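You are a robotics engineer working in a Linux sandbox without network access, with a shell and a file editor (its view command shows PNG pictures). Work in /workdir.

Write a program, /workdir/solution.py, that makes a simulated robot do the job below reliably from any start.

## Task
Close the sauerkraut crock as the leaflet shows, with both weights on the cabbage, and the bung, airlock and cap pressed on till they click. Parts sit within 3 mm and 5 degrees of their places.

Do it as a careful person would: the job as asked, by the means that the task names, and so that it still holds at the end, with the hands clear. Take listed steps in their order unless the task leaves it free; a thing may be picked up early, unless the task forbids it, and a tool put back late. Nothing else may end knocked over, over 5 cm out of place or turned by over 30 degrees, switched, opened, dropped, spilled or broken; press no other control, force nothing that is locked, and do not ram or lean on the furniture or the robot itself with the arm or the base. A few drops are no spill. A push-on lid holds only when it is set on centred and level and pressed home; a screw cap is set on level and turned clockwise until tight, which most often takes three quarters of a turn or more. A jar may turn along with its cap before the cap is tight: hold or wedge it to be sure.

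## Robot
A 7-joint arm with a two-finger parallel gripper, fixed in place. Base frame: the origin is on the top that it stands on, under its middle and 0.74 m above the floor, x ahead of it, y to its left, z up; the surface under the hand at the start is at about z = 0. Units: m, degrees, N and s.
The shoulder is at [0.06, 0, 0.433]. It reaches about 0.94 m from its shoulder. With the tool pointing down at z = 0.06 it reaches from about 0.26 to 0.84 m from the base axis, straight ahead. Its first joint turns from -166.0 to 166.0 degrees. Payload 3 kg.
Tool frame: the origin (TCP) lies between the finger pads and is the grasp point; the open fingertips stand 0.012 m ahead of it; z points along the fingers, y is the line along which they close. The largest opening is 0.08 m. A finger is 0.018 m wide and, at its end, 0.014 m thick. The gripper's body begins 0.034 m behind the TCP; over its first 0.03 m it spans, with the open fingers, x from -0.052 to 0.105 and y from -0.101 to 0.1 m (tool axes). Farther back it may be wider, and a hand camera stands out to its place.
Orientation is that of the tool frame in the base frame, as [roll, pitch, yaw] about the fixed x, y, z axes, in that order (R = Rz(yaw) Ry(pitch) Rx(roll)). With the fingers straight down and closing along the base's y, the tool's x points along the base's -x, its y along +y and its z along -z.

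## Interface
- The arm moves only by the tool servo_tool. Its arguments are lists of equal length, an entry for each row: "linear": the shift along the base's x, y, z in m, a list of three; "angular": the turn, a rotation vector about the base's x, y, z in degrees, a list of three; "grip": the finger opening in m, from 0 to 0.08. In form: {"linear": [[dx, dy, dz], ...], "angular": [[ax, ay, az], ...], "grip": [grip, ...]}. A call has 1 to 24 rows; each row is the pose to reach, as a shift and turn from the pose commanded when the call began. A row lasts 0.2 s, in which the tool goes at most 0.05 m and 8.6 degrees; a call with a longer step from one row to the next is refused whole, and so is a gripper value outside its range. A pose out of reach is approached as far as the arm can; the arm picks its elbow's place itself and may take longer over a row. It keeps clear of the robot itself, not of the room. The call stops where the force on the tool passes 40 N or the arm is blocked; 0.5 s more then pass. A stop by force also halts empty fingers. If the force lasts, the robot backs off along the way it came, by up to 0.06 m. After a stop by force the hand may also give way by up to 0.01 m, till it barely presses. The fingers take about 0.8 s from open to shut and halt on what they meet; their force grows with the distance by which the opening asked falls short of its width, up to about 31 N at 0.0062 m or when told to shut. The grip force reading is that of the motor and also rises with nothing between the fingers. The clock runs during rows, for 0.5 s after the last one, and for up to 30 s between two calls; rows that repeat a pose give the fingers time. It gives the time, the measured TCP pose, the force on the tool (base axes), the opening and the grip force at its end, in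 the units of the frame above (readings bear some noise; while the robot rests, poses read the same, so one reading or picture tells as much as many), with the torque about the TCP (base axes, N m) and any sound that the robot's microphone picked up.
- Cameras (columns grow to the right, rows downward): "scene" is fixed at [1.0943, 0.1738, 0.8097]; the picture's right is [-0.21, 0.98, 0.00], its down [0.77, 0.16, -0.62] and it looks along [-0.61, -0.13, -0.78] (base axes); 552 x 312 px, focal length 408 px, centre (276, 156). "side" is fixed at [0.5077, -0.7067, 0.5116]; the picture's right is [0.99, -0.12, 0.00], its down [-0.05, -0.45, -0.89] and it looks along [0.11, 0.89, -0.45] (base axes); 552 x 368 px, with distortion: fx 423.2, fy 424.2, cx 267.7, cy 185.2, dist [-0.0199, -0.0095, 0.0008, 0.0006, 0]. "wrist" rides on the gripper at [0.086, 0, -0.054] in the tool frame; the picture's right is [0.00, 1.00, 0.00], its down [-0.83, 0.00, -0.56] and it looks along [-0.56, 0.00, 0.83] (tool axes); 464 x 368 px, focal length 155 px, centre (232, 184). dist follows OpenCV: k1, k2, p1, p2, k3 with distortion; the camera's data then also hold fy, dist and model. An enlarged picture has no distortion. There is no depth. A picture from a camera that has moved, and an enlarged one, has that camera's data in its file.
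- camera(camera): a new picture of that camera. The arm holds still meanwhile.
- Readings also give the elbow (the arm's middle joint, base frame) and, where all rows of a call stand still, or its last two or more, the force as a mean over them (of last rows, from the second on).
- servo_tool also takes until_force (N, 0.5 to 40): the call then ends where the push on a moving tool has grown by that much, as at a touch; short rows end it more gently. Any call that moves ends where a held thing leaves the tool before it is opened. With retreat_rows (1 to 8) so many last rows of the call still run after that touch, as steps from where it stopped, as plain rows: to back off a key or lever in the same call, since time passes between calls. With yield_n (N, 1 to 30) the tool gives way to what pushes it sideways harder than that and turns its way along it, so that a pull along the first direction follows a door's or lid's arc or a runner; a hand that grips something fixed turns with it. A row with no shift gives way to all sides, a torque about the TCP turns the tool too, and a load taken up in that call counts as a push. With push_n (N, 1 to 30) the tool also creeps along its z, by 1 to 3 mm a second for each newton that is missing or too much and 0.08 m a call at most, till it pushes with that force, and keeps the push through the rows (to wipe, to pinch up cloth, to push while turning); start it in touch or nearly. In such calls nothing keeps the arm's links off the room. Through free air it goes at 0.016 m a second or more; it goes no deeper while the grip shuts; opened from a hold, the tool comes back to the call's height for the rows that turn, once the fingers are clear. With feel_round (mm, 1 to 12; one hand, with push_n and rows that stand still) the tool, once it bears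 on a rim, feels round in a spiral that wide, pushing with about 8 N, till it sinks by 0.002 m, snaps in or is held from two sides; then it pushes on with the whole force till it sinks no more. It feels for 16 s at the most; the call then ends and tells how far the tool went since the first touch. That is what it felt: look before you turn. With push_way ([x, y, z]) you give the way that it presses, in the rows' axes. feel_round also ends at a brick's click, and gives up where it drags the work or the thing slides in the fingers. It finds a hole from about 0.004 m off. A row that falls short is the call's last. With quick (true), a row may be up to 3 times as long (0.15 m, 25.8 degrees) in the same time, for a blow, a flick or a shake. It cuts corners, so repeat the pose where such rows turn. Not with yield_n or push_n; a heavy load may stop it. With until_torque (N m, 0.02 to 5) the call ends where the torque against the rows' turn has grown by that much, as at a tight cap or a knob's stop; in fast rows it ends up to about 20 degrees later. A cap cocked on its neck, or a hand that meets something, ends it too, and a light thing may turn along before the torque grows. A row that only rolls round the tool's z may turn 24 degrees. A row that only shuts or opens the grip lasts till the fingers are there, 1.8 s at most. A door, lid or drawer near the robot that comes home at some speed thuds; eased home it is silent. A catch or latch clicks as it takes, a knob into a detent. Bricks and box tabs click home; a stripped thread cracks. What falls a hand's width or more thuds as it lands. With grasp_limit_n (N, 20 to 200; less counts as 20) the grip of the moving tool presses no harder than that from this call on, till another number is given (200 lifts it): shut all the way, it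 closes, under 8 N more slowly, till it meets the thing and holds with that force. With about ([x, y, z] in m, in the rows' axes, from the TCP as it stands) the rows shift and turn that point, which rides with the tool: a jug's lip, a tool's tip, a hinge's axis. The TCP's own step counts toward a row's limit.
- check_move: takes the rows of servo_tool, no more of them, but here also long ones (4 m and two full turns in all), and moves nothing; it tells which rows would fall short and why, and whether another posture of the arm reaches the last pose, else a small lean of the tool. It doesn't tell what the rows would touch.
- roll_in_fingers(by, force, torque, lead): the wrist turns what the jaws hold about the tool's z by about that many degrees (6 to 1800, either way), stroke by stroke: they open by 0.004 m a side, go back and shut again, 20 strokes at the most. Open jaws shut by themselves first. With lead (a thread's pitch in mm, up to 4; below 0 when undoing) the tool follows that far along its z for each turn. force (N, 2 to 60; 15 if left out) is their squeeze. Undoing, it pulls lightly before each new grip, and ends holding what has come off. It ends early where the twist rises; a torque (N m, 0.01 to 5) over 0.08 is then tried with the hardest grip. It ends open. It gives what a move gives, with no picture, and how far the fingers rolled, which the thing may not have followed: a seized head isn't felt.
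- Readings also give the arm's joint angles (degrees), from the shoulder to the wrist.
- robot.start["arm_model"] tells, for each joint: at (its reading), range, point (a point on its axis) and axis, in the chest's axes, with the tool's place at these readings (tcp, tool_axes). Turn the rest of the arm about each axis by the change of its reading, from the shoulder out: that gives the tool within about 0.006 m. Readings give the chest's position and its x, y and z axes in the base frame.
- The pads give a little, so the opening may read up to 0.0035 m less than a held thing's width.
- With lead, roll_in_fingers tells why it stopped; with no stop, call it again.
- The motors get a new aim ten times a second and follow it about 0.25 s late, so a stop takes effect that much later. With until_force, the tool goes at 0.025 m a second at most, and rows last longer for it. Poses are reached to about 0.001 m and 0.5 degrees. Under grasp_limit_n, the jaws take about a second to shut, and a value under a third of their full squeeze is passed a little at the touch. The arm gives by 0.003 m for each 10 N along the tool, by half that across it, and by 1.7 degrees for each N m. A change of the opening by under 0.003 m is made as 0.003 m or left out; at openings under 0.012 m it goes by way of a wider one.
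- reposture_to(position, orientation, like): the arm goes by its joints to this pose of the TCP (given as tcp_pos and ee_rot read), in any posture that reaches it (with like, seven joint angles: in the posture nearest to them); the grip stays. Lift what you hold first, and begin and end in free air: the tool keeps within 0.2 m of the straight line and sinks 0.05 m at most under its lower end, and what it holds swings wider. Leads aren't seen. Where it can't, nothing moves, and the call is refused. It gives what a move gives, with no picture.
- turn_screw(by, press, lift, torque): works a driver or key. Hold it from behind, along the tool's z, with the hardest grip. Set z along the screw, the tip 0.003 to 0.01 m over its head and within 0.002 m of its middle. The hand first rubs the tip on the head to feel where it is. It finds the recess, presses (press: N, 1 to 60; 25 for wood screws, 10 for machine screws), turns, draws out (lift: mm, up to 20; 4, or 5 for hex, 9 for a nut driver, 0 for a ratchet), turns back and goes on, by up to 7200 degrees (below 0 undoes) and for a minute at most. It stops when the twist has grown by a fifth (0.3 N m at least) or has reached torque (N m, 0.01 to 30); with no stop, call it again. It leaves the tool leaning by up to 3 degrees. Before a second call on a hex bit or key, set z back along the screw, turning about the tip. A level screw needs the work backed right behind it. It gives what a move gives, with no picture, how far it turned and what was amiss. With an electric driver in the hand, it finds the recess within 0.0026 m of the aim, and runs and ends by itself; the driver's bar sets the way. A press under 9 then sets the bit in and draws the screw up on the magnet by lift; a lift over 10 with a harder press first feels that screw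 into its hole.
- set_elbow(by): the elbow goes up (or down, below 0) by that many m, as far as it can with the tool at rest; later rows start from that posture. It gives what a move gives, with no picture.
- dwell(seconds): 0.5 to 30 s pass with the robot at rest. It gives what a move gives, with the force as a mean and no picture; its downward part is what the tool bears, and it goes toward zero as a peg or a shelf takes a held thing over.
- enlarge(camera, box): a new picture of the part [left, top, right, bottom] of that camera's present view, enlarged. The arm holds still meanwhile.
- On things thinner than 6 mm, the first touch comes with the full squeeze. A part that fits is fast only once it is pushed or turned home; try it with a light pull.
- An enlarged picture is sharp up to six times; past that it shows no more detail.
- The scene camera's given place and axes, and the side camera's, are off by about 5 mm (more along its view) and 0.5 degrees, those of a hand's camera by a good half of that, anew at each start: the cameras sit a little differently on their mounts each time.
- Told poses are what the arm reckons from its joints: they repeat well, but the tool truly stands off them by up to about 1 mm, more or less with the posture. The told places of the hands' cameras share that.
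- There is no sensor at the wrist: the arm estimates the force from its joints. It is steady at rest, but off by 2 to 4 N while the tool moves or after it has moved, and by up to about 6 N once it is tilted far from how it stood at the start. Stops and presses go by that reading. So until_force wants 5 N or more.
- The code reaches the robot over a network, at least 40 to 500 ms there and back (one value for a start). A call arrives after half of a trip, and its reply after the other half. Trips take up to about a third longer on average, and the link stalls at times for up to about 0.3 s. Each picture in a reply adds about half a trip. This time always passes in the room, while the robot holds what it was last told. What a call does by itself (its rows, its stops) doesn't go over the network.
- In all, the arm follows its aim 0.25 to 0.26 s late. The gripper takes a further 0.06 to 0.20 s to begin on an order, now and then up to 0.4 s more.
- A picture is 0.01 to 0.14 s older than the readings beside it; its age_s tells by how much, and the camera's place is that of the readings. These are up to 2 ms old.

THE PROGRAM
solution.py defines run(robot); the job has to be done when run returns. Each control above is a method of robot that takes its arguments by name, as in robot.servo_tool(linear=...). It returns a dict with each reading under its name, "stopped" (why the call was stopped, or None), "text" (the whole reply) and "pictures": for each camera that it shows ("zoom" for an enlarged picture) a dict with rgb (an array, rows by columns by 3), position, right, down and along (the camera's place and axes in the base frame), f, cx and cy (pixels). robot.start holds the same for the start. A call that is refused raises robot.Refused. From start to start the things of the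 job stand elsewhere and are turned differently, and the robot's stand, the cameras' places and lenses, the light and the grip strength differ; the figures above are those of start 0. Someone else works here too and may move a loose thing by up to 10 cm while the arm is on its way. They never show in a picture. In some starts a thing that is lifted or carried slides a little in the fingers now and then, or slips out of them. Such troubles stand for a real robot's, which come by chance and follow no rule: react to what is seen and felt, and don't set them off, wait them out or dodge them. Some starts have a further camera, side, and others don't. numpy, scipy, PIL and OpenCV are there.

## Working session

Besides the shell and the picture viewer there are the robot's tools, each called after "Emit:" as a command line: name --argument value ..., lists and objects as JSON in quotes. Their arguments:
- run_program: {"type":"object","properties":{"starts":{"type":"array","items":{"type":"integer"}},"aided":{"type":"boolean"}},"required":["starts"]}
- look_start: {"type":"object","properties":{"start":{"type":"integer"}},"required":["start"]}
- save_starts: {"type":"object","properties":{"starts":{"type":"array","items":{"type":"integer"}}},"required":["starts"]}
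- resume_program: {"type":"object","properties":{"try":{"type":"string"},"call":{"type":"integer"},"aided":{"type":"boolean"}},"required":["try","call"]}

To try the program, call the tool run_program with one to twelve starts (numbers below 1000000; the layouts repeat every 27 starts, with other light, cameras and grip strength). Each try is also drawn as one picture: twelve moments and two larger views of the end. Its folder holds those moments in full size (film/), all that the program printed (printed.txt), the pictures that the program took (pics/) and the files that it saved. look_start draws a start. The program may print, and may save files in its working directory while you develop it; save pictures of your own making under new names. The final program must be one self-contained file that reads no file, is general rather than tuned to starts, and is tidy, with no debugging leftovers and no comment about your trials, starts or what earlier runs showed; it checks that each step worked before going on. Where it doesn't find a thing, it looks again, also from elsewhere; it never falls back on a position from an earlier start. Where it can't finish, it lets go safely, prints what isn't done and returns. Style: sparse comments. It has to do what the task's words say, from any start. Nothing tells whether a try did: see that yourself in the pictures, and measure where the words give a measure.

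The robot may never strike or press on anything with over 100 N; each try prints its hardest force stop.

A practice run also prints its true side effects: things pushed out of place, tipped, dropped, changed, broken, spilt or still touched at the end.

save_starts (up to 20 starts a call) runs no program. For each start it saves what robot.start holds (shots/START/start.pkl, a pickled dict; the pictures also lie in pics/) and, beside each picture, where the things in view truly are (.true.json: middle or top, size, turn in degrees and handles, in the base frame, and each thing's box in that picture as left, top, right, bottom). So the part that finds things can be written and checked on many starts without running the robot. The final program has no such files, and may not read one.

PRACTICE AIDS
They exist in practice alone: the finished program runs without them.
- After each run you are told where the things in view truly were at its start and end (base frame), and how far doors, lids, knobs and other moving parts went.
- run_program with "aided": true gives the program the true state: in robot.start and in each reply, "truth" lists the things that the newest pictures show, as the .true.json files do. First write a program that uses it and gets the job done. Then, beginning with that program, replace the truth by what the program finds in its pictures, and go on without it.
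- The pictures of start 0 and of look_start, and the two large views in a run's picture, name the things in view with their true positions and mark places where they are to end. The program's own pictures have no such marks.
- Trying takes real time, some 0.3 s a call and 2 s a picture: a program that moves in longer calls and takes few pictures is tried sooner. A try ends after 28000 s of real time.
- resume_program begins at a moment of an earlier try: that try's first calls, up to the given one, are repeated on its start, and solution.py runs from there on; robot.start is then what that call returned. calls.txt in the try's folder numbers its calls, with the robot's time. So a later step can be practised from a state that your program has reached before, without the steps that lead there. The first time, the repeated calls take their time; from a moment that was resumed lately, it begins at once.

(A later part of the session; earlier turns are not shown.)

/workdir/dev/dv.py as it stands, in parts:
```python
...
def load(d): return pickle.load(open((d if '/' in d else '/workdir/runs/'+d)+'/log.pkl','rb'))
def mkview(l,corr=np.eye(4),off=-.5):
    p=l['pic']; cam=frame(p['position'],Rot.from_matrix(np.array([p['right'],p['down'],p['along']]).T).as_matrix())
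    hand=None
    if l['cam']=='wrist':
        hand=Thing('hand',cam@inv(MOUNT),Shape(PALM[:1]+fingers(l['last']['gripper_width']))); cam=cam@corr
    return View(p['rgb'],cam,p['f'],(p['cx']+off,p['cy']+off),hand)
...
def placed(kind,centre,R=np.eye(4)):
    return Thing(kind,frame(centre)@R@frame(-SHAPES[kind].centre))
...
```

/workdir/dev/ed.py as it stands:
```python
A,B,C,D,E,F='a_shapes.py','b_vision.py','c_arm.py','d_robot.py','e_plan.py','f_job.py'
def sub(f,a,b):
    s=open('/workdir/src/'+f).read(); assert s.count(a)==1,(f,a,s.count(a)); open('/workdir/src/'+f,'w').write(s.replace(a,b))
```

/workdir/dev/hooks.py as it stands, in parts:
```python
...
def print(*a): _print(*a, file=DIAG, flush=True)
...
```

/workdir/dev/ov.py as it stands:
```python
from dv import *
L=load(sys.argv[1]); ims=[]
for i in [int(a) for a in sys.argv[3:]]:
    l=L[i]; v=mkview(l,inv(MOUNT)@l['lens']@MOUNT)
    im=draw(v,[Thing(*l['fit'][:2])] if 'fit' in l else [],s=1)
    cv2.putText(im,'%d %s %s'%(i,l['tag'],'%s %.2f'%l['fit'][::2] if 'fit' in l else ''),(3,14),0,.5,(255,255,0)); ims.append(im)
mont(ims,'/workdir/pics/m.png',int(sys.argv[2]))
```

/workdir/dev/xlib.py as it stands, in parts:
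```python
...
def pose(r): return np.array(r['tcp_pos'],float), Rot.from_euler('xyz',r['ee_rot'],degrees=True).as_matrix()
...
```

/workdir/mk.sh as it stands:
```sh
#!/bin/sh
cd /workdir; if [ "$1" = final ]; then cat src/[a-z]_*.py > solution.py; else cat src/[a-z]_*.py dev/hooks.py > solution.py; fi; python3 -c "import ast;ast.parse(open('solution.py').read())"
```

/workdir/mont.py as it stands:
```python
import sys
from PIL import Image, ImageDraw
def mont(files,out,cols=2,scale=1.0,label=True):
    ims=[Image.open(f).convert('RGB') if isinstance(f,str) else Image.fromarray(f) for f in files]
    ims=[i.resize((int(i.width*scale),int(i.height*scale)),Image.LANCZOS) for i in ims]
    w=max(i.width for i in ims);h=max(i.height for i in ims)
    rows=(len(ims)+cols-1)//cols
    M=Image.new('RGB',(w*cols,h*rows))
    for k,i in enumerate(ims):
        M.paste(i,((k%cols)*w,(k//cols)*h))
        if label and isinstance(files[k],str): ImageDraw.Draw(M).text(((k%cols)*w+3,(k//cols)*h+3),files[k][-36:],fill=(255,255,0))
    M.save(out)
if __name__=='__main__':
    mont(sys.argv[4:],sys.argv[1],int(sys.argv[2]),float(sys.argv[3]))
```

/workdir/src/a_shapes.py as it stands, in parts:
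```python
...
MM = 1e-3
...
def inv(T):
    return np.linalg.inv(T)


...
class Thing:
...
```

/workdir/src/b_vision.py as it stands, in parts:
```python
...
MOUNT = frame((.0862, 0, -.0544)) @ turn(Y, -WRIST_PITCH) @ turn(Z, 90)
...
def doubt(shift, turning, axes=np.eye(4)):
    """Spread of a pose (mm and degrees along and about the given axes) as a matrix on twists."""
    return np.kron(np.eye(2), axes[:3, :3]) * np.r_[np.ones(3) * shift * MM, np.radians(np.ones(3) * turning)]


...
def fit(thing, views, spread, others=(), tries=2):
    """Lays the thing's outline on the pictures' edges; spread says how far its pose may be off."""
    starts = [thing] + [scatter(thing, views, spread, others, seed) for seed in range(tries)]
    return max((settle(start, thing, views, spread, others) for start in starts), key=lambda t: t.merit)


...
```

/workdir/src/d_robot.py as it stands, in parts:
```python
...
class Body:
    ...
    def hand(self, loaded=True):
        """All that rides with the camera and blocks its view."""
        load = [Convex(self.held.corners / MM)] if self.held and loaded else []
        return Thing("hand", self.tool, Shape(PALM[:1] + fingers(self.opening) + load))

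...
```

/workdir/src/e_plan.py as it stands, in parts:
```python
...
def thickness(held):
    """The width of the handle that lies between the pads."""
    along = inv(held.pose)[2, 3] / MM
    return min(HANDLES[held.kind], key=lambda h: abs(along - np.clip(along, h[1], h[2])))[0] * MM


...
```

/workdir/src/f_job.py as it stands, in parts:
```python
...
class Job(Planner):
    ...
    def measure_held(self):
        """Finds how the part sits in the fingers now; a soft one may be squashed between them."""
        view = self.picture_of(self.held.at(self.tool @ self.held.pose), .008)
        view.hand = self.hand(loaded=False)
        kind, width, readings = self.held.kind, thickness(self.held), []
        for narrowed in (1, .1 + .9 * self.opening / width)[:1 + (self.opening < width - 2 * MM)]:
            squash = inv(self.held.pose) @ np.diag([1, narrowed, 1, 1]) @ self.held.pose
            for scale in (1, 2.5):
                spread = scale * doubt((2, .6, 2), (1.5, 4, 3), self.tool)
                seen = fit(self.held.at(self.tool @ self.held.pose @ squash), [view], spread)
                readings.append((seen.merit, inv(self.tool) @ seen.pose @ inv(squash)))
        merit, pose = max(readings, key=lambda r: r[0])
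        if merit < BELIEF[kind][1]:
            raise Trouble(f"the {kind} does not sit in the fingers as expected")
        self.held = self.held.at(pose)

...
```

```bash
cd /workdir && awk '/choose_grip/{f=1} f' runs/017_start119/diag.txt | head -9 | cut -c1-170; echo ...; grep -B9 -A7 "#128 p38 follow" runs/017_start119/diag.txt | grep -v "slide dev" | cut -c1-150; echo; grep -B16 -A12 "bung stopped" runs/017_start108/diag.txt | cut -c1-150; echo; grep -B3 -A6 "does not sit" runs/017_start123/diag.txt | cut -c1-150
```

```text
  #35 p16 choose_grip: weight lean 0 roll -0 beta -0 s 28 off 0 open 34 room 4.0 (state 0) [1s]
     #40 servo_tool z=79.7 F=[-2.4 -0.5  0.1] stopped in row 3: the force on the tool changed by as much as was asked; the commanded pose now lies on the ro []
Trying again: the hand met something on its way to the weight.
     correct large board True [ 1.2 -0.7  0. ] m0.91
  #46 p19 follow_crock: crock c[383.1 420.4  57.9] az95 tilt0.0 m0.76 err[ 0.1  0.4 -0.1] tilt0 [3s]
  #53 p21 inspect: True weight c[410.6 295.9  23.9] az90 tilt0.0 m0.82 err[ 0.6 -0.1 -0.1] tilt0 [5s]
  #53 p21 misfit: [ 95.9 -63.9   0.  175. ] [0s]
  #53 p21 choose_grip: weight lean 20 roll -0 beta -20 s 30 off 0 open 34 room 4.4 (state 1) [2s]
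  #62 p23 measure_held: o[10.2 -0.1 28.2] axis[-20.1  -0.5 -69.9] m0.70  err[1.6 0.  0.5] tilt0 [0s]
...
  #108 p33 lower: let go at [0.2 0.8 0. ] from seat [0s]
  #113 p35 inspect: True weight c[386.9 388.5  88.3] az-82 tilt0.1 m0.77 err[ 0.9 -0.5  0.3] tilt0 [5s]
     correct crock True [-0.2 -0.2 -0. ] m0.76
  #113 p35 misfit: [ 1.  -0.3  0.1  3.3] [1s]
  #113 p35 choose_grip: weight lean 0 roll -0 beta 0 s 28 off 0 open 34 room 4.0 (state 3) [1s]
     #121 servo_tool z=148.7 F=[-1.  -0.2  0.3] stopped in row 5: the held thing left the tool; the commanded pose is now the measured one []
Trying again: stopped in row 5: the held thing left the tool; the commanded pose is now the measured one.
     correct large board True [-0.7  0.8 -0. ] m0.94
  #128 p38 follow_crock: crock c[383.4 419.7  58.5] az95 tilt0.0 m0.76 err[ 0.4 -0.3  0.5] tilt0 [1s]
#128 p38 find ('weight', array([0.4, 0.4, 0.1]))
  #135 p41 inspect: True weight c[388.4 388.8  88.3] az-82 tilt0.1 m0.80 err[ 0.4 -0.2  0.3] tilt0 [7s]
  #135 p41 find: weight c[388.4 388.8  88.3] az-82 tilt0.1 m0.80 err[ 0.4 -0.2  0.3] tilt0 [10s]
  #140 p43 inspect: True weight c[388.5 388.8  88.3] az-82 tilt0.1 m0.79 err[ 0.5 -0.2  0.3] tilt0 [7s]
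     correct crock True [-0.   0.3  0.2] m0.76
  #140 p43 misfit: [ 2.4 -0.4  0.1  2.9] [1s]
  #140 p43 choose_grip: weight lean 0 roll -0 beta -0 s 28 off 0 open 34 room 4.0 (state 4) [1s]

     correct crock True [ 0.3 -0.3  0.1] m0.72
  #169 p51 misfit: [ 0.6 -1.4  0.2  0. ] [1s]
  #175 p53 inspect: True bung c[677.  220.7  22.6] az0 tilt0.0 m0.87 err[ 0.  -0.3  0.6] tilt0 [3s]
  #175 p53 misfit: [ 206.3 -113.8    0.     0. ] [0s]
  #175 p53 choose_grip: bung lean 0 roll -0 beta -0 s 27 off 0 open 44 room 5.9 (state 4) [2s]
  #184 p55 measure_held: o[-4.9 -0.4 28.7] axis[  1.1   0.3 -88.9] m0.67  err[ 2.6  2.3 -1.2] tilt0 [0s]
  #184 p55 pick: width 28.2 [0s]
  #186 p55 vantage: [0. 0. 0.] [0s]
  #188 p56 sight: [ 0.1 -0.1  0.5] m0.77 83 err[-0.  -0.6 -0.9] tilt0 [1s]
  #189 p57 measure_held: o[-6.7 -0.2 29.6] axis[  1.6  -0.1 -88.4] m0.72  err[ 4.   3.3 -2.5] tilt1 [0s]
     slide dev [-0.   1.1 -0.1] rot [-0.  0. -0.] F [-2.8  1.3 -0.9]
     slide dev [-0.4 -0.7 -0.4] rot [ 0.5 -0.1 -0. ] F [-2.2  0.1 -0.4]
     slide dev [0.5 0.3 0.9] rot [-0.5  0.1 -0. ] F [-2.9  0.5 -0.5]
     #193 servo_tool z=167.8 F=[-1.8  0.4  1.1] stopped in row 10: the force on the tool changed by as much as was asked; the commanded pose now lies 
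     slide dev [ 0.4  0.2 13.5] rot [-0.5  0.1 -0. ] F [-1.8  0.4  1.1]
     slide dev [-0.7 -0.3  0.3] rot [ 0.2 -0.1 -0.1] F [-2.3  1.   0.5]
Trying again: the bung stopped 14 mm short of its place.
  #197 p58 follow_crock: crock c[477.4 171.1  57.9] az34 tilt0.1 m0.81 err[ 0.4 -0.9 -0.1] tilt0 [1s]
  #198 p58 vantage: [0. 0. 0.] [0s]
  #200 p59 sight: [-0.  -0.1  0. ] m0.78 83 err[-0.1 -0.7 -0.9] tilt0 [0s]
  #201 p60 measure_held: o[-0.6 -0.  26.6] axis[ -0.7  -0.2 -89.2] m0.88  err[-0.2 -0.5  0. ] tilt3 [0s]
  #203 p61 measure_held: o[-0.5 -0.  26.5] axis[ -0.8  -0.2 -89.2] m0.90  err[-0.1 -0.5  0.8] tilt0 [0s]
     slide dev [ 1.2 -0.2 -0. ] rot [ 0.4 -0.3 -0. ] F [-2.3 -0.4 -2. ]
     slide dev [-0.3  0.6  0.4] rot [ 0.2  0.2 -0. ] F [-2.1  1.8  0.3]
     slide dev [-0.1 -0.6 -0.6] rot [-0.3  0.  -0. ] F [-1.2  2.4  0.3]
     slide dev [0.  0.6 0.2] rot [-0.3  0.  -0. ] F [-1.4  0.9  0.3]
  #209 p61 lower: let go at [0.  0.6 0. ] from seat [0s]
  #215 p63 inspect: True bung c[476.6 170.1 138.6] az-25 tilt0.0 m0.86 err[ 0.6 -0.9  0.6] tilt0 [3s]
     correct cover True [ 0.1 -0.1 -0. ] m0.72

  #36 p16 inspect: True weight c[414.7 191.8  22.3] az-76 tilt0.1 m0.74 err[-0.3 -0.2 -1.7] tilt0 [5s]
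  #36 p16 misfit: [260.7 -65.1   0.1  13.7] [0s]
  #36 p16 choose_grip: weight lean 0 roll 0 beta 0 s 28 off 0 open 34 room 4.0 (state 0) [1s]
Trying again: the weight does not sit in the fingers as expected.
  #48 p19 follow_crock: crock c[297.8 456.9  57.5] az-90 tilt0.1 m0.72 err[-0.2 -0.1 -0.5] tilt0 [1s]
  #49 p19 vantage: [0. 0. 0.] [0s]
  #51 p20 sight: [ 0.1 -0.2  0. ] m0.58 72 err[-0.1 -0.3 -0.5] tilt0 [1s]
  #52 p21 measure_held: o[ 0.1  0.2 27.6] axis[ -0.6  -0.  -89.4] m0.59  err[-0.4 -0.2 -0.4] tilt0 [0s]
     slide dev [ 0.2 -0.2 -0.8] rot [ 0.3  0.1 -0.1] F [-1.3  0.5 -1.4]
     slide dev [-1.   0.2  0.7] rot [-0.2  0.3 -0.1] F [-1.4  0.3 -2. ]
```

```bash
cd /workdir/dev && export OMP_NUM_THREADS=1 && python3 ov.py 017_start108 3 54 56 59
```

```text
(no output)
```

View /workdir/pics/m.png

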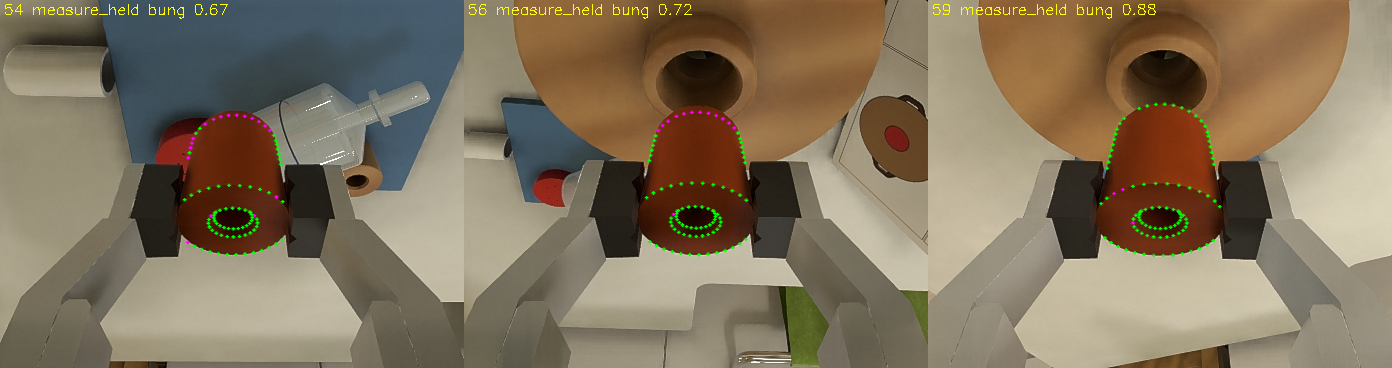

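```bash
cd /workdir/dev && export OMP_NUM_THREADS=1 && cat > held.py <<'E'
from dv import *
for r in sorted(sum((glob.glob('/workdir/runs/%s*/log.pkl'%a) for a in sys.argv[1:]),[])):
    L=pickle.load(open(r,'rb'))
    for i,l in enumerate(L):
        if l['tag']=='measure_held' and l['fit'][0]=='bung' and L[i-1]['tag']=='pick':
            v=mkview(l,inv(MOUNT)@l['lens']@MOUNT); tool=v.hand.pose; op=l['last']['gripper_width']
            tr=[t for t in l['truth'] if 'bung' in t['name']]; pr=[t for t in L[i-1]['truth'] if 'bung' in t['name']]
            if not tr or pr[0]['tilt']>5: continue
            held=inv(tool)@placed('bung',tr[0]['centre']).pose; out=[]
            for narrowed in (1,.1+.9*op/.030):
                sq=inv(held)@np.diag([1,narrowed,1,1])@held
                t=max((fit(Thing('bung',tool@held@sq),[v],s*doubt((2,.6,2),(1.5,4,3),tool)) for s in (1,2.5)),key=lambda t:t.merit)
                out.append('m%.2f e%s'%(t.merit,np.round((Thing('bung',t.pose@inv(sq)).centre-tr[0]['centre'])@tool[:3,:3]*1000,1)))
            print(r.split('/')[-2],'%.1f'%(op*1000),' | '.join(out))
E
python3 held.py 014 016 017
```

```text
014_start12 27.3 m0.52 e[-2.4  0.4  0.6] | m0.78 e[-1.5 -0.2  0.2]
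014_start13 26.7 m0.56 e[-1.3 -0.3  0.3] | m0.83 e[-0.   0.2 -0.4]
014_start16 27.3 m0.50 e[-2.5 -0.3  0.3] | m0.77 e[-0.9  0.1 -0.6]
014_start18 27.9 m0.55 e[-2.   0.2  0.6] | m0.78 e[-0.4 -0.  -0.3]
014_start19 27.2 m0.44 e[-0.4 -0.2  0.1] | m0.74 e[-0.7 -0.9  0.4]
016_start14 27.2 m0.53 e[-1.4 -0.4 -1.1] | m0.85 e[-0.1 -1.  -1.7]
016_start40 27.5 m0.58 e[-1.9  0.3  0.7] | m0.86 e[-1.5  0.8  0.5]
016_start56 27.2 m0.51 e[-1.1 -0.  -0.4] | m0.80 e[-0.8 -0.7 -0.5]
016_start60 27.2 m0.56 e[-0.9  0.3  0.5] | m0.86 e[-0.3  0.7  0.2]
016_start9 26.8 m0.47 e[-0.9  0.   0.3] | m0.74 e[ 0.2  0.5 -0.4]
016_start91 27.9 m0.63 e[-2.5 -0.2  2.1] | m0.86 e[-0.2 -0.3  0.7]
017_start108 28.2 m0.70 e[-4.1 -0.1  1.6] | m0.84 e[-0.5 -0.  -0.4]
017_start112 27.8 m0.54 e[-1.3  0.2  0.6] | m0.77 e[-0.9 -0.1  0.4]
017_start142 27.7 m0.59 e[-1.5 -0.3  0.5] | m0.83 e[-0.6  0.1 -0.1]
017_start143 26.9 m0.50 e[-1.6  0.3  0.4] | m0.81 e[ 0.1 -0.2 -0.5]
017_start165 26.6 m0.45 e[-0.9  0.3  1. ] | m0.74 e[0.2 0.  0.3]
017_start178 27.1 m0.61 e[-2.2  0.   1.3] | m0.84 e[ 0.3  0.1 -0.1]
```

```bash
cd /workdir/dev && export OMP_NUM_THREADS=1 && cat > e1.py <<'E'
from ed import *
sub(F,'''        """Finds how the part sits in the fingers now; a soft one may be squashed between them."""''','''        """Finds how the part sits in the fingers now; the rubber bung is squashed between them."""''')
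sub(F,'''        kind, width, readings = self.held.kind, thickness(self.held), []
        for narrowed in (1, .1 + .9 * self.opening / width)[:1 + (self.opening < width - 2 * MM)]:
''','''        kind, readings = self.held.kind, []
        for narrowed in (1, .1 + .9 * self.opening / thickness(self.held)) if kind == "bung" else (1,):
''')
E
grep -h "pick: width" ../runs/01[3-7]*/diag.txt | awk '{printf "%d\n",$5}' | sort -n | uniq -c | awk '{printf "%s:%s ",$2,$1}'; echo; python3 - <<'E'
from dv import *
import collections
M=collections.defaultdict(list)
for r in glob.glob('/workdir/runs/01[467]*/log.pkl'):
    for i,l in enumerate(pickle.load(open(r,'rb'))):
        if 'fit' in l and l['tag'] in('measure_held','sight','pick','press'): M[l['tag'],l['fit'][0]].append((round(float(l['fit'][2]),2),r.split('/')[-2][1:].replace('_start',':'),i))
for k in sorted(M): print(k,len(M[k]),'median %.2f'%np.median([m[0] for m in M[k]]),sorted(M[k])[:3])
E
python3 ov.py 017_start123 3 17 19 20
```

```text
8:1 19:47 20:12 21:5 22:37 26:5 27:18 28:1 29:5 36:20 37:9 42:10 43:19 44:34 
('measure_held', 'airlock') 64 median 0.69 [(0.58, '16:9', 53), (0.6, '14:13', 54), (0.61, '17:123', 57)]
('measure_held', 'bell') 93 median 0.72 [(0.3, '14:13', 82), (0.31, '14:13', 86), (0.38, '14:19', 72)]
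('measure_held', 'bung') 47 median 0.81 [(0.63, '17:123', 46), (0.64, '17:123', 43), (0.67, '17:108', 54)]
('measure_held', 'cap') 63 median 0.79 [(0.67, '16:40', 90), (0.71, '14:19', 84), (0.75, '14:12', 75)]
('measure_held', 'cover') 63 median 0.82 [(0.73, '17:165', 51), (0.74, '17:165', 52), (0.76, '14:15', 33)]
('measure_held', 'weight') 91 median 0.65 [(0.45, '17:123', 17), (0.5, '14:19', 31), (0.51, '14:19', 23)]
('pick', 'airlock') 22 median 0.68 [(0.55, '14:19', 57), (0.59, '16:9', 52), (0.62, '14:16', 52)]
('pick', 'bell') 32 median 0.82 [(0.63, '14:15', 67), (0.64, '14:13', 73), (0.65, '14:15', 72)]
('pick', 'bung') 23 median 0.89 [(0.03, '17:142', 59), (0.12, '16:40', 41), (0.82, '17:119', 62)]
('pick', 'cap') 27 median 0.88 [(0.81, '14:13', 166), (0.81, '14:19', 81), (0.82, '14:13', 138)]
('pick', 'cover') 23 median 0.77 [(0.71, '17:165', 48), (0.72, '14:15', 32), (0.72, '14:16', 32)]
('pick', 'weight') 50 median 0.70 [(0.55, '17:143', 26), (0.57, '17:123', 16), (0.59, '14:12', 24)]
('press', 'airlock') 21 median 0.71 [(0.61, '17:123', 61), (0.63, '14:15', 59), (0.67, '14:19', 64)]
('press', 'bung') 21 median 0.83 [(0.78, '16:9', 47), (0.79, '14:13', 48), (0.8, '14:16', 47)]
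('press', 'cap') 20 median 0.85 [(0.81, '17:165', 103), (0.83, '16:91', 80), (0.83, '17:123', 87)]
('sight', 'airlock') 58 median 0.72 [(0.58, '14:15', 78), (0.59, '14:15', 74), (0.59, '14:15', 101)]
('sight', 'bung') 21 median 0.69 [(0.51, '14:19', 59), (0.52, '14:15', 55), (0.56, '16:9', 54)]
('sight', 'cover') 22 median 0.76 [(0.65, '14:19', 48), (0.67, '17:165', 59), (0.68, '14:16', 43)]
('sight', 'crock') 65 median 0.75 [(0.06, '17:143', 18), (0.54, '16:9', 18), (0.55, '14:19', 21)]
```

View /workdir/pics/m.png

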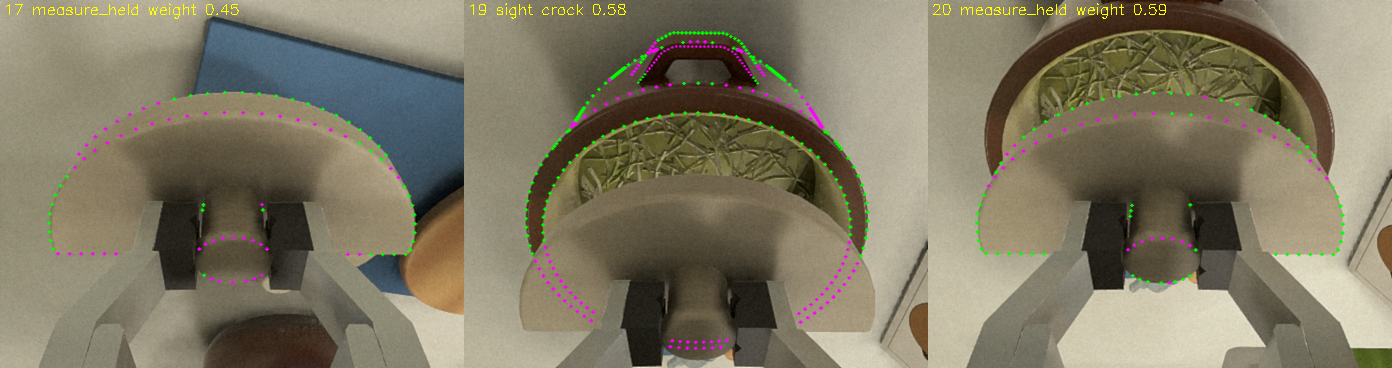

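```bash
cd /workdir/dev && export OMP_NUM_THREADS=1 && cat >> e1.py <<'E'
sub(F,'"weight": (.55, .45)','"weight": (.55, .38)')
E
python3 e1.py && cd .. && ./mk.sh final && awk 'length>120{print FILENAME":"FNR}' src/*.py; grep -nE "open\(|pickle|truth|import " solution.py; grep -n "#" solution.py | cut -c1-150; wc solution.py; python3 -c "import solution; print(solution.run)"; rm -rf src_v2; cp -r src src_v2
```

```text
6:import itertools
7:from contextlib import suppress
9:import cv2
10:import numpy as np
11:from scipy.linalg import block_diag
12:from scipy.spatial import ConvexHull
13:from scipy.spatial.transform import Rotation as Rot
506:LEAN = {"cap": .26, "weight": .12, "cover": .08}  # tilt (rad) of a part that rests on a board's edge
507:RIMS = {"bell": (10.6, 7.5), "cap": (21.5, 18)}  # radii (mm) on a cup's rim and just inside it
509:# kind: the ways it can rest, its tint against the table's (red, blue, tolerance), points that show the tint
911:# kind: its handles, each a width, the stretch of the axis that the pads may take and the best place on it (mm)
1119:# kind: what it is set on, its seat in that thing's frame, and how far above that it may be let go (mm)
1122:# kind: the merit from which a look from afar is believed, and the one needed from close by
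1521:        play = 7 if wanted == "bell" else 2 * ease  # the fingers cannot reach a bell that is in the airlock
1549:                del self.stack[1 if len(self.stack) < 4 else -1:]  # what it may have struck is measured again
 1593 10448 83200 solution.py
<function run at 0x7f63924b6700>
```

Emit:
run_program --starts '[20,21,22,23,24,25,26,1081,2003,3015]'

```text
start 20: the program ran to its end; ended at 671 s after 372 calls; force stops 0; side effects: none; picture: runs/018_start20/film.png
truly, at the start (base frame, m): sauerkraut crock middle [0.299, 0.461, 0.058], turned 13.0 degrees; half moon weight middle [0.383, 0.157, 0.022], turned 104.0 degrees; half moon weight middle [0.36, 0.296, 0.024], turned 90.0 degrees; wooden crock cover middle [0.212, 0.25, 0.025], turned 90.0 degrees; airlock bell middle [0.421, 0.639, 0.021], turned -38.0 degrees; rubber bung middle [0.19, 0.605, 0.014], turned -87.0 degrees; clear airlock middle [0.26, 0.69, 0.054], turned 90.0 degrees; airlock dust cap middle [0.335, 0.707, 0.014], turned -72.0 degrees; crock leaflet middle [-0.012, 0.46, 0.133], turned 95.0 degrees; crock lid board middle [0.28, 0.25, 0.004], turned 90.0 degrees; airlock board middle [0.3, 0.655, 0.014], turned 90.0 degrees
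truly, at the end (base frame, m): sauerkraut crock middle [0.299, 0.461, 0.058], turned 13.0 degrees; half moon weight middle [0.329, 0.468, 0.088], turned 13.0 degrees; half moon weight middle [0.267, 0.452, 0.088], turned -167.0 degrees; wooden crock cover middle [0.298, 0.459, 0.125], turned 179.0 degrees; airlock bell middle [0.298, 0.459, 0.193], turned -39.0 degrees; rubber bung middle [0.298, 0.459, 0.137], turned -107.0 degrees; clear airlock middle [0.298, 0.459, 0.177], turned 74.0 degrees; airlock dust cap middle [0.298, 0.459, 0.219], turned -78.0 degrees
Trying again: the bung stopped 5 mm short of its place.
The crock is closed.

start 21: the program ran to its end; ended at 671 s after 352 calls; force stops 0; side effects: none; picture: runs/018_start21/film.png
truly, at the start (base frame, m): sauerkraut crock middle [0.508, 0.155, 0.058], turned -44.0 degrees; half moon weight middle [0.351, -0.145, 0.021], turned 159.0 degrees; half moon weight middle [0.433, -0.032, 0.024], turned 31.0 degrees; wooden crock cover middle [0.291, 0.062, 0.025], turned 45.0 degrees; airlock bell middle [0.498, 0.285, 0.011], turned 57.0 degrees; rubber bung middle [0.647, 0.197, 0.022], turned -66.0 degrees; clear airlock middle [0.66, 0.315, 0.027], turned -17.0 degrees; airlock dust cap middle [0.708, 0.226, 0.011], turned 145.0 degrees; crock lid board middle [0.339, 0.014, 0.004], turned 45.0 degrees
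truly, at the end (base frame, m): sauerkraut crock middle [0.498, 0.099, 0.058], turned -44.0 degrees; half moon weight middle [0.483, 0.072, 0.088], turned -119.0 degrees; half moon weight middle [0.515, 0.128, 0.088], turned 59.0 degrees; wooden crock cover middle [0.498, 0.101, 0.125], turned 134.0 degrees; airlock bell middle [0.499, 0.101, 0.193], turned -169.0 degrees; rubber bung middle [0.498, 0.101, 0.137], turned -64.0 degrees; clear airlock middle [0.498, 0.101, 0.177], turned -31.0 degrees; airlock dust cap middle [0.498, 0.101, 0.219], turned 160.0 degrees
Trying again: the crock is not seen where it was.
The crock is closed.

start 22: the program ran to its end; ended at 726 s after 400 calls; force stops 0; side effects: none; picture: runs/018_start22/film.png
truly, at the start (base frame, m): sauerkraut crock middle [0.565, 0.094, 0.058], turned 46.0 degrees; half moon weight middle [0.433, -0.148, 0.024], turned -137.0 degrees; half moon weight middle [0.525, -0.104, 0.024], turned -130.0 degrees; wooden crock cover middle [0.366, -0.008, 0.025], turned 43.0 degrees; airlock bell middle [0.626, 0.281, 0.011], turned 53.0 degrees; rubber bung middle [0.675, 0.222, 0.022], turned -97.0 degrees; clear airlock middle [0.794, 0.402, 0.019], turned -133.0 degrees; airlock dust cap middle [0.764, 0.212, 0.014], turned 45.0 degrees; crock lid board middle [0.412, -0.058, 0.004], turned 43.0 degrees
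truly, at the end (base frame, m): sauerkraut crock middle [0.565, 0.094, 0.058], turned 46.0 degrees; half moon weight middle [0.544, 0.07, 0.088], turned -133.0 degrees; half moon weight middle [0.586, 0.116, 0.088], turned 45.0 degrees; wooden crock cover middle [0.564, 0.093, 0.125], turned 135.0 degrees; airlock bell middle [0.564, 0.092, 0.193], turned 78.0 degrees; rubber bung middle [0.564, 0.093, 0.137], turned -95.0 degrees; clear airlock middle [0.564, 0.093, 0.177], turned -11.0 degrees; airlock dust cap middle [0.564, 0.093, 0.219], turned 36.0 degrees
Trying again: the bung is no longer where it was.
The crock is closed.

start 23: the program ran to its end; ended at 691 s after 350 calls; force stops 0; side effects: none; picture: runs/018_start23/film.png
truly, at the start (base frame, m): sauerkraut crock middle [0.498, 0.05, 0.058], turned -139.0 degrees; half moon weight middle [0.643, 0.35, 0.021], turned -123.0 degrees; half moon weight middle [0.561, 0.222, 0.024], turned -135.0 degrees; wooden crock cover middle [0.699, 0.15, 0.025], turned -135.0 degrees; airlock bell middle [0.398, -0.035, 0.029], turned 131.0 degrees; rubber bung middle [0.346, -0.021, 0.022], turned -135.0 degrees; clear airlock middle [0.267, -0.24, 0.019], turned 49.0 degrees; airlock dust cap middle [0.269, -0.062, 0.014], turned -177.0 degrees; crock lid board middle [0.651, 0.198, 0.004], turned -135.0 degrees
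truly, at the end (base frame, m): sauerkraut crock middle [0.498, 0.05, 0.058], turned -139.0 degrees; half moon weight middle [0.523, 0.071, 0.088], turned 41.0 degrees; half moon weight middle [0.475, 0.029, 0.088], turned -139.0 degrees; wooden crock cover middle [0.499, 0.051, 0.125], turned -137.0 degrees; rubber bung middle [0.499, 0.051, 0.137], turned 167.0 degrees; clear airlock middle [0.499, 0.051, 0.177], turned -34.0 degrees; airlock dust cap middle [0.499, 0.051, 0.219], turned -46.0 degrees
The crock is closed.

start 24: the program ran to its end; ended at 712 s after 398 calls; force stops 0; side effects: none; picture: runs/018_start24/film.png
truly, at the start (base frame, m): sauerkraut crock middle [0.325, 0.408, 0.058], turned 92.0 degrees; half moon weight middle [0.433, 0.121, 0.024], turned -30.0 degrees; half moon weight middle [0.41, 0.246, 0.024], turned 90.0 degrees; wooden crock cover middle [0.262, 0.2, 0.025], turned 90.0 degrees; airlock bell middle [0.278, 0.505, 0.011], turned 2.0 degrees; rubber bung middle [0.358, 0.569, 0.022], turned -177.0 degrees; clear airlock middle [0.448, 0.572, 0.018], turned 74.0 degrees; airlock dust cap middle [0.401, 0.664, 0.014], turned 117.0 degrees; crock lid board middle [0.33, 0.2, 0.004], turned 90.0 degrees; airlock board middle [0.35, 0.605, 0.014], turned 90.0 degrees
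truly, at the end (base frame, m): sauerkraut crock middle [0.325, 0.409, 0.058], turned 92.0 degrees; half moon weight middle [0.324, 0.441, 0.088], turned 92.0 degrees; half moon weight middle [0.327, 0.377, 0.088], turned -88.0 degrees; wooden crock cover middle [0.325, 0.409, 0.125], turned 29.0 degrees; airlock bell middle [0.324, 0.406, 0.193], turned 27.0 degrees; rubber bung middle [0.325, 0.409, 0.137], turned -176.0 degrees; clear airlock middle [0.325, 0.409, 0.177], turned 32.0 degrees; airlock dust cap middle [0.325, 0.409, 0.219], turned 119.0 degrees
Trying again: the held thing left the tool; the commanded pose is now the measured one.
Not done: the bell sits 3 mm off centre.

start 25: the program ran to its end; ended at 612 s after 377 calls; force stops 0; side effects: none; picture: runs/018_start25/film.png
truly, at the start (base frame, m): sauerkraut crock middle [0.296, 0.406, 0.058], turned 9.0 degrees; half moon weight middle [0.454, 0.137, 0.024], turned 90.0 degrees; half moon weight middle [0.41, 0.246, 0.024], turned 90.0 degrees; wooden crock cover middle [0.262, 0.2, 0.025], turned 90.0 degrees; airlock bell middle [0.405, 0.705, 0.011], turned 170.0 degrees; rubber bung middle [0.318, 0.509, 0.014], turned 154.0 degrees; clear airlock middle [0.321, 0.734, 0.019], turned 78.0 degrees; airlock dust cap middle [0.42, 0.615, 0.012], turned 65.0 degrees; crock leaflet middle [0.046, 0.435, 0.133], turned 89.0 degrees
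truly, at the end (base frame, m): sauerkraut crock middle [0.296, 0.406, 0.058], turned 9.0 degrees; half moon weight middle [0.327, 0.41, 0.088], turned 9.0 degrees; half moon weight middle [0.264, 0.401, 0.088], turned -171.0 degrees; wooden crock cover middle [0.298, 0.407, 0.125], turned -171.0 degrees; airlock bell middle [0.297, 0.405, 0.193], turned 49.0 degrees; rubber bung middle [0.298, 0.407, 0.137], turned 144.0 degrees; clear airlock middle [0.298, 0.407, 0.177], turned -92.0 degrees; airlock dust cap middle [0.298, 0.407, 0.219], turned 76.0 degrees
The crock is closed.

start 26: the program ran to its end; ended at 564 s after 361 calls; force stops 0; side effects: none; picture: runs/018_start26/film.png
truly, at the start (base frame, m): sauerkraut crock middle [0.284, 0.462, 0.058], turned 27.0 degrees; half moon weight middle [0.417, 0.146, 0.022], turned 18.0 degrees; half moon weight middle [0.41, 0.296, 0.024], turned 90.0 degrees; wooden crock cover middle [0.262, 0.25, 0.025], turned 90.0 degrees; airlock bell middle [0.277, 0.635, 0.029], turned -59.0 degrees; rubber bung middle [0.45, 0.577, 0.014], turned 61.0 degrees; clear airlock middle [0.31, 0.69, 0.054], turned 90.0 degrees; airlock dust cap middle [0.425, 0.711, 0.012], turned -27.0 degrees; crock leaflet middle [0.042, 0.452, 0.133], turned 87.0 degrees
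truly, at the end (base frame, m): sauerkraut crock middle [0.284, 0.462, 0.058], turned 27.0 degrees; half moon weight middle [0.313, 0.476, 0.088], turned 27.0 degrees; half moon weight middle [0.257, 0.447, 0.088], turned -152.0 degrees; wooden crock cover middle [0.285, 0.462, 0.125], turned 88.0 degrees; airlock bell middle [0.286, 0.462, 0.193], turned -44.0 degrees; rubber bung middle [0.285, 0.462, 0.137], turned -33.0 degrees; clear airlock middle [0.285, 0.462, 0.177], turned 88.0 degrees; airlock dust cap middle [0.285, 0.462, 0.219], turned 152.0 degrees
The crock is closed.

start 1081: the program ran to its end; ended at 1117 s after 466 calls; force stops 0; side effects: none; picture: runs/018_start1081/film.png
truly, at the start (base frame, m): sauerkraut crock middle [0.321, 0.458, 0.058], turned 97.0 degrees; half moon weight middle [0.426, 0.147, 0.021], turned 110.0 degrees; half moon weight middle [0.41, 0.296, 0.024], turned 90.0 degrees; wooden crock cover middle [0.262, 0.25, 0.025], turned 90.0 degrees; airlock bell middle [0.289, 0.621, 0.029], turned 85.0 degrees; rubber bung middle [0.355, 0.614, 0.022], turned 169.0 degrees; clear airlock middle [0.275, 0.688, 0.027], turned 6.0 degrees; airlock dust cap middle [0.43, 0.707, 0.012], turned 66.0 degrees; crock leaflet middle [0.037, 0.464, 0.133], turned 84.0 degrees; crock lid board middle [0.33, 0.25, 0.004], turned 90.0 degrees; airlock board middle [0.348, 0.655, 0.014], turned 89.0 degrees
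truly, at the end (base frame, m): sauerkraut crock middle [0.321, 0.458, 0.058], turned 97.0 degrees; half moon weight middle [0.325, 0.426, 0.088], turned -83.0 degrees; half moon weight middle [0.317, 0.489, 0.088], turned 97.0 degrees; wooden crock cover middle [0.321, 0.459, 0.125], turned 126.0 degrees; airlock bell middle [0.321, 0.459, 0.193], turned 93.0 degrees; rubber bung middle [0.321, 0.459, 0.137], turned 160.0 degrees; clear airlock middle [0.321, 0.459, 0.177], turned -173.0 degrees; airlock dust cap middle [0.452, 0.71, 0.012], turned 70.0 degrees
Trying again: the cap cannot be grasped.
Trying again: the cap cannot be grasped.
Trying again: the cap cannot be grasped.
Trying again: the cap cannot be grasped.
Trying again: the cap cannot be grasped.
Trying again: the cap cannot be grasped.
Trying again: the cap cannot be grasped.
Trying again: the cap cannot be grasped.
Trying again: the cap cannot be grasped.
Trying again: the cap cannot be grasped.
Trying again: the cap cannot be grasped.
Trying again: the cap cannot be grasped.
Trying again: the cap cannot be grasped.
Trying again: the cap cannot be grasped.
Giving up: the cap cannot be grasped.
Not done: the cap is not in its place.

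start 2003: the program ran to its end; ended at 583 s after 343 calls; force stops 0; side effects: none; picture: runs/018_start2003/film.png
truly, at the start (base frame, m): sauerkraut crock middle [0.267, 0.472, 0.058], turned -172.0 degrees; half moon weight middle [0.429, 0.135, 0.02], turned -116.0 degrees; half moon weight middle [0.391, 0.305, 0.024], turned -178.0 degrees; wooden crock cover middle [0.262, 0.25, 0.025], turned 90.0 degrees; airlock bell middle [0.291, 0.61, 0.029], turned -105.0 degrees; rubber bung middle [0.366, 0.628, 0.022], turned -33.0 degrees; clear airlock middle [0.289, 0.716, 0.027], turned -81.0 degrees; airlock dust cap middle [0.434, 0.6, 0.011], turned -88.0 degrees; crock leaflet middle [0.04, 0.46, 0.133], turned 90.0 degrees; crock lid board middle [0.33, 0.25, 0.004], turned 90.0 degrees
truly, at the end (base frame, m): sauerkraut crock middle [0.267, 0.472, 0.058], turned -172.0 degrees; half moon weight middle [0.299, 0.477, 0.088], turned 8.0 degrees; half moon weight middle [0.236, 0.468, 0.088], turned -172.0 degrees; wooden crock cover middle [0.267, 0.473, 0.125], turned 83.0 degrees; airlock bell middle [0.268, 0.473, 0.193], turned -66.0 degrees; rubber bung middle [0.267, 0.473, 0.137], turned -25.0 degrees; clear airlock middle [0.267, 0.473, 0.177], turned 82.0 degrees; airlock dust cap middle [0.267, 0.473, 0.219], turned -72.0 degrees
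The crock is closed.

start 3015: the program ran to its end; ended at 611 s after 339 calls; force stops 0; side effects: none; picture: runs/018_start3015/film.png
truly, at the start (base frame, m): sauerkraut crock middle [0.365, 0.411, 0.058], turned -83.0 degrees; half moon weight middle [0.415, 0.153, 0.024], turned -88.0 degrees; half moon weight middle [0.413, 0.245, 0.024], turned 92.0 degrees; wooden crock cover middle [0.266, 0.195, 0.025], turned 92.0 degrees; airlock bell middle [0.33, 0.562, 0.029], turned -124.0 degrees; rubber bung middle [0.39, 0.57, 0.022], turned 90.0 degrees; clear airlock middle [0.276, 0.575, 0.027], turned 81.0 degrees; airlock dust cap middle [0.411, 0.68, 0.012], turned 33.0 degrees; crock leaflet middle [0.057, 0.436, 0.133], turned 87.0 degrees
truly, at the end (base frame, m): sauerkraut crock middle [0.365, 0.411, 0.058], turned -83.0 degrees; half moon weight middle [0.369, 0.38, 0.088], turned -83.0 degrees; half moon weight middle [0.362, 0.442, 0.088], turned 98.0 degrees; wooden crock cover middle [0.365, 0.411, 0.125], turned 172.0 degrees; airlock bell middle [0.366, 0.41, 0.193], turned -110.0 degrees; rubber bung middle [0.365, 0.411, 0.137], turned 82.0 degrees; clear airlock middle [0.365, 0.411, 0.177], turned 97.0 degrees; airlock dust cap middle [0.365, 0.411, 0.219], turned 11.0 degrees
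The crock is closed.
```

```bash
cd /workdir; ls runs/018_start21/pics | head -50 | tr '\n' ' '; cat mont.py | head -12; cat runs/018_start21/pics/$(ls runs/018_start21/pics | grep json | sed -n 12p) | head -c 600
```

```text
000_scene.json 000_scene.png 000_side.json 000_side.png 000_wrist.json 000_wrist.png 004_zoom.json 004_zoom.png 007_wrist.json 007_wrist.png 008_zoom.json 008_zoom.png 011_wrist.json 011_wrist.png 012_zoom.json 012_zoom.png 014_zoom.json 014_zoom.png 015_zoom.json 015_zoom.png 019_zoom.json 019_zoom.png 023_zoom.json 023_zoom.png 026_zoom.json 026_zoom.png 029_zoom.json 029_zoom.png 032_zoom.json 032_zoom.png 036_zoom.json 036_zoom.png 037_zoom.json 037_zoom.png 041_zoom.json 041_zoom.png 045_zoom.json 045_zoom.png 049_zoom.json 049_zoom.png 057_zoom.json 057_zoom.png 062_zoom.json 062_zoom.png 067_zoom.json 067_zoom.png 070_zoom.json 070_zoom.png 073_zoom.json 073_zoom.png import sys
from PIL import Image, ImageDraw
def mont(files,out,cols=2,scale=1.0,label=True):
    ims=[Image.open(f).convert('RGB') if isinstance(f,str) else Image.fromarray(f) for f in files]
    ims=[i.resize((int(i.width*scale),int(i.height*scale)),Image.LANCZOS) for i in ims]
    w=max(i.width for i in ims);h=max(i.height for i in ims)
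    rows=(len(ims)+cols-1)//cols
    M=Image.new('RGB',(w*cols,h*rows))
    for k,i in enumerate(ims):
        M.paste(i,((k%cols)*w,(k//cols)*h))
        if label and isinstance(files[k],str): ImageDraw.Draw(M).text(((k%cols)*w+3,(k//cols)*h+3),files[k][-36:],fill=(255,255,0))
    M.save(out)
{"position": [0.5838, 0.1184, 0.3298], "right": [-0.4364, -0.8998, -0.0007], "down": [-0.7437, 0.3602, 0.5631], "along": [-0.5064, 0.2462, -0.8263], "f": 438.5, "cx": 226.3, "cy": 328.3, "age_s": 0.043}
```

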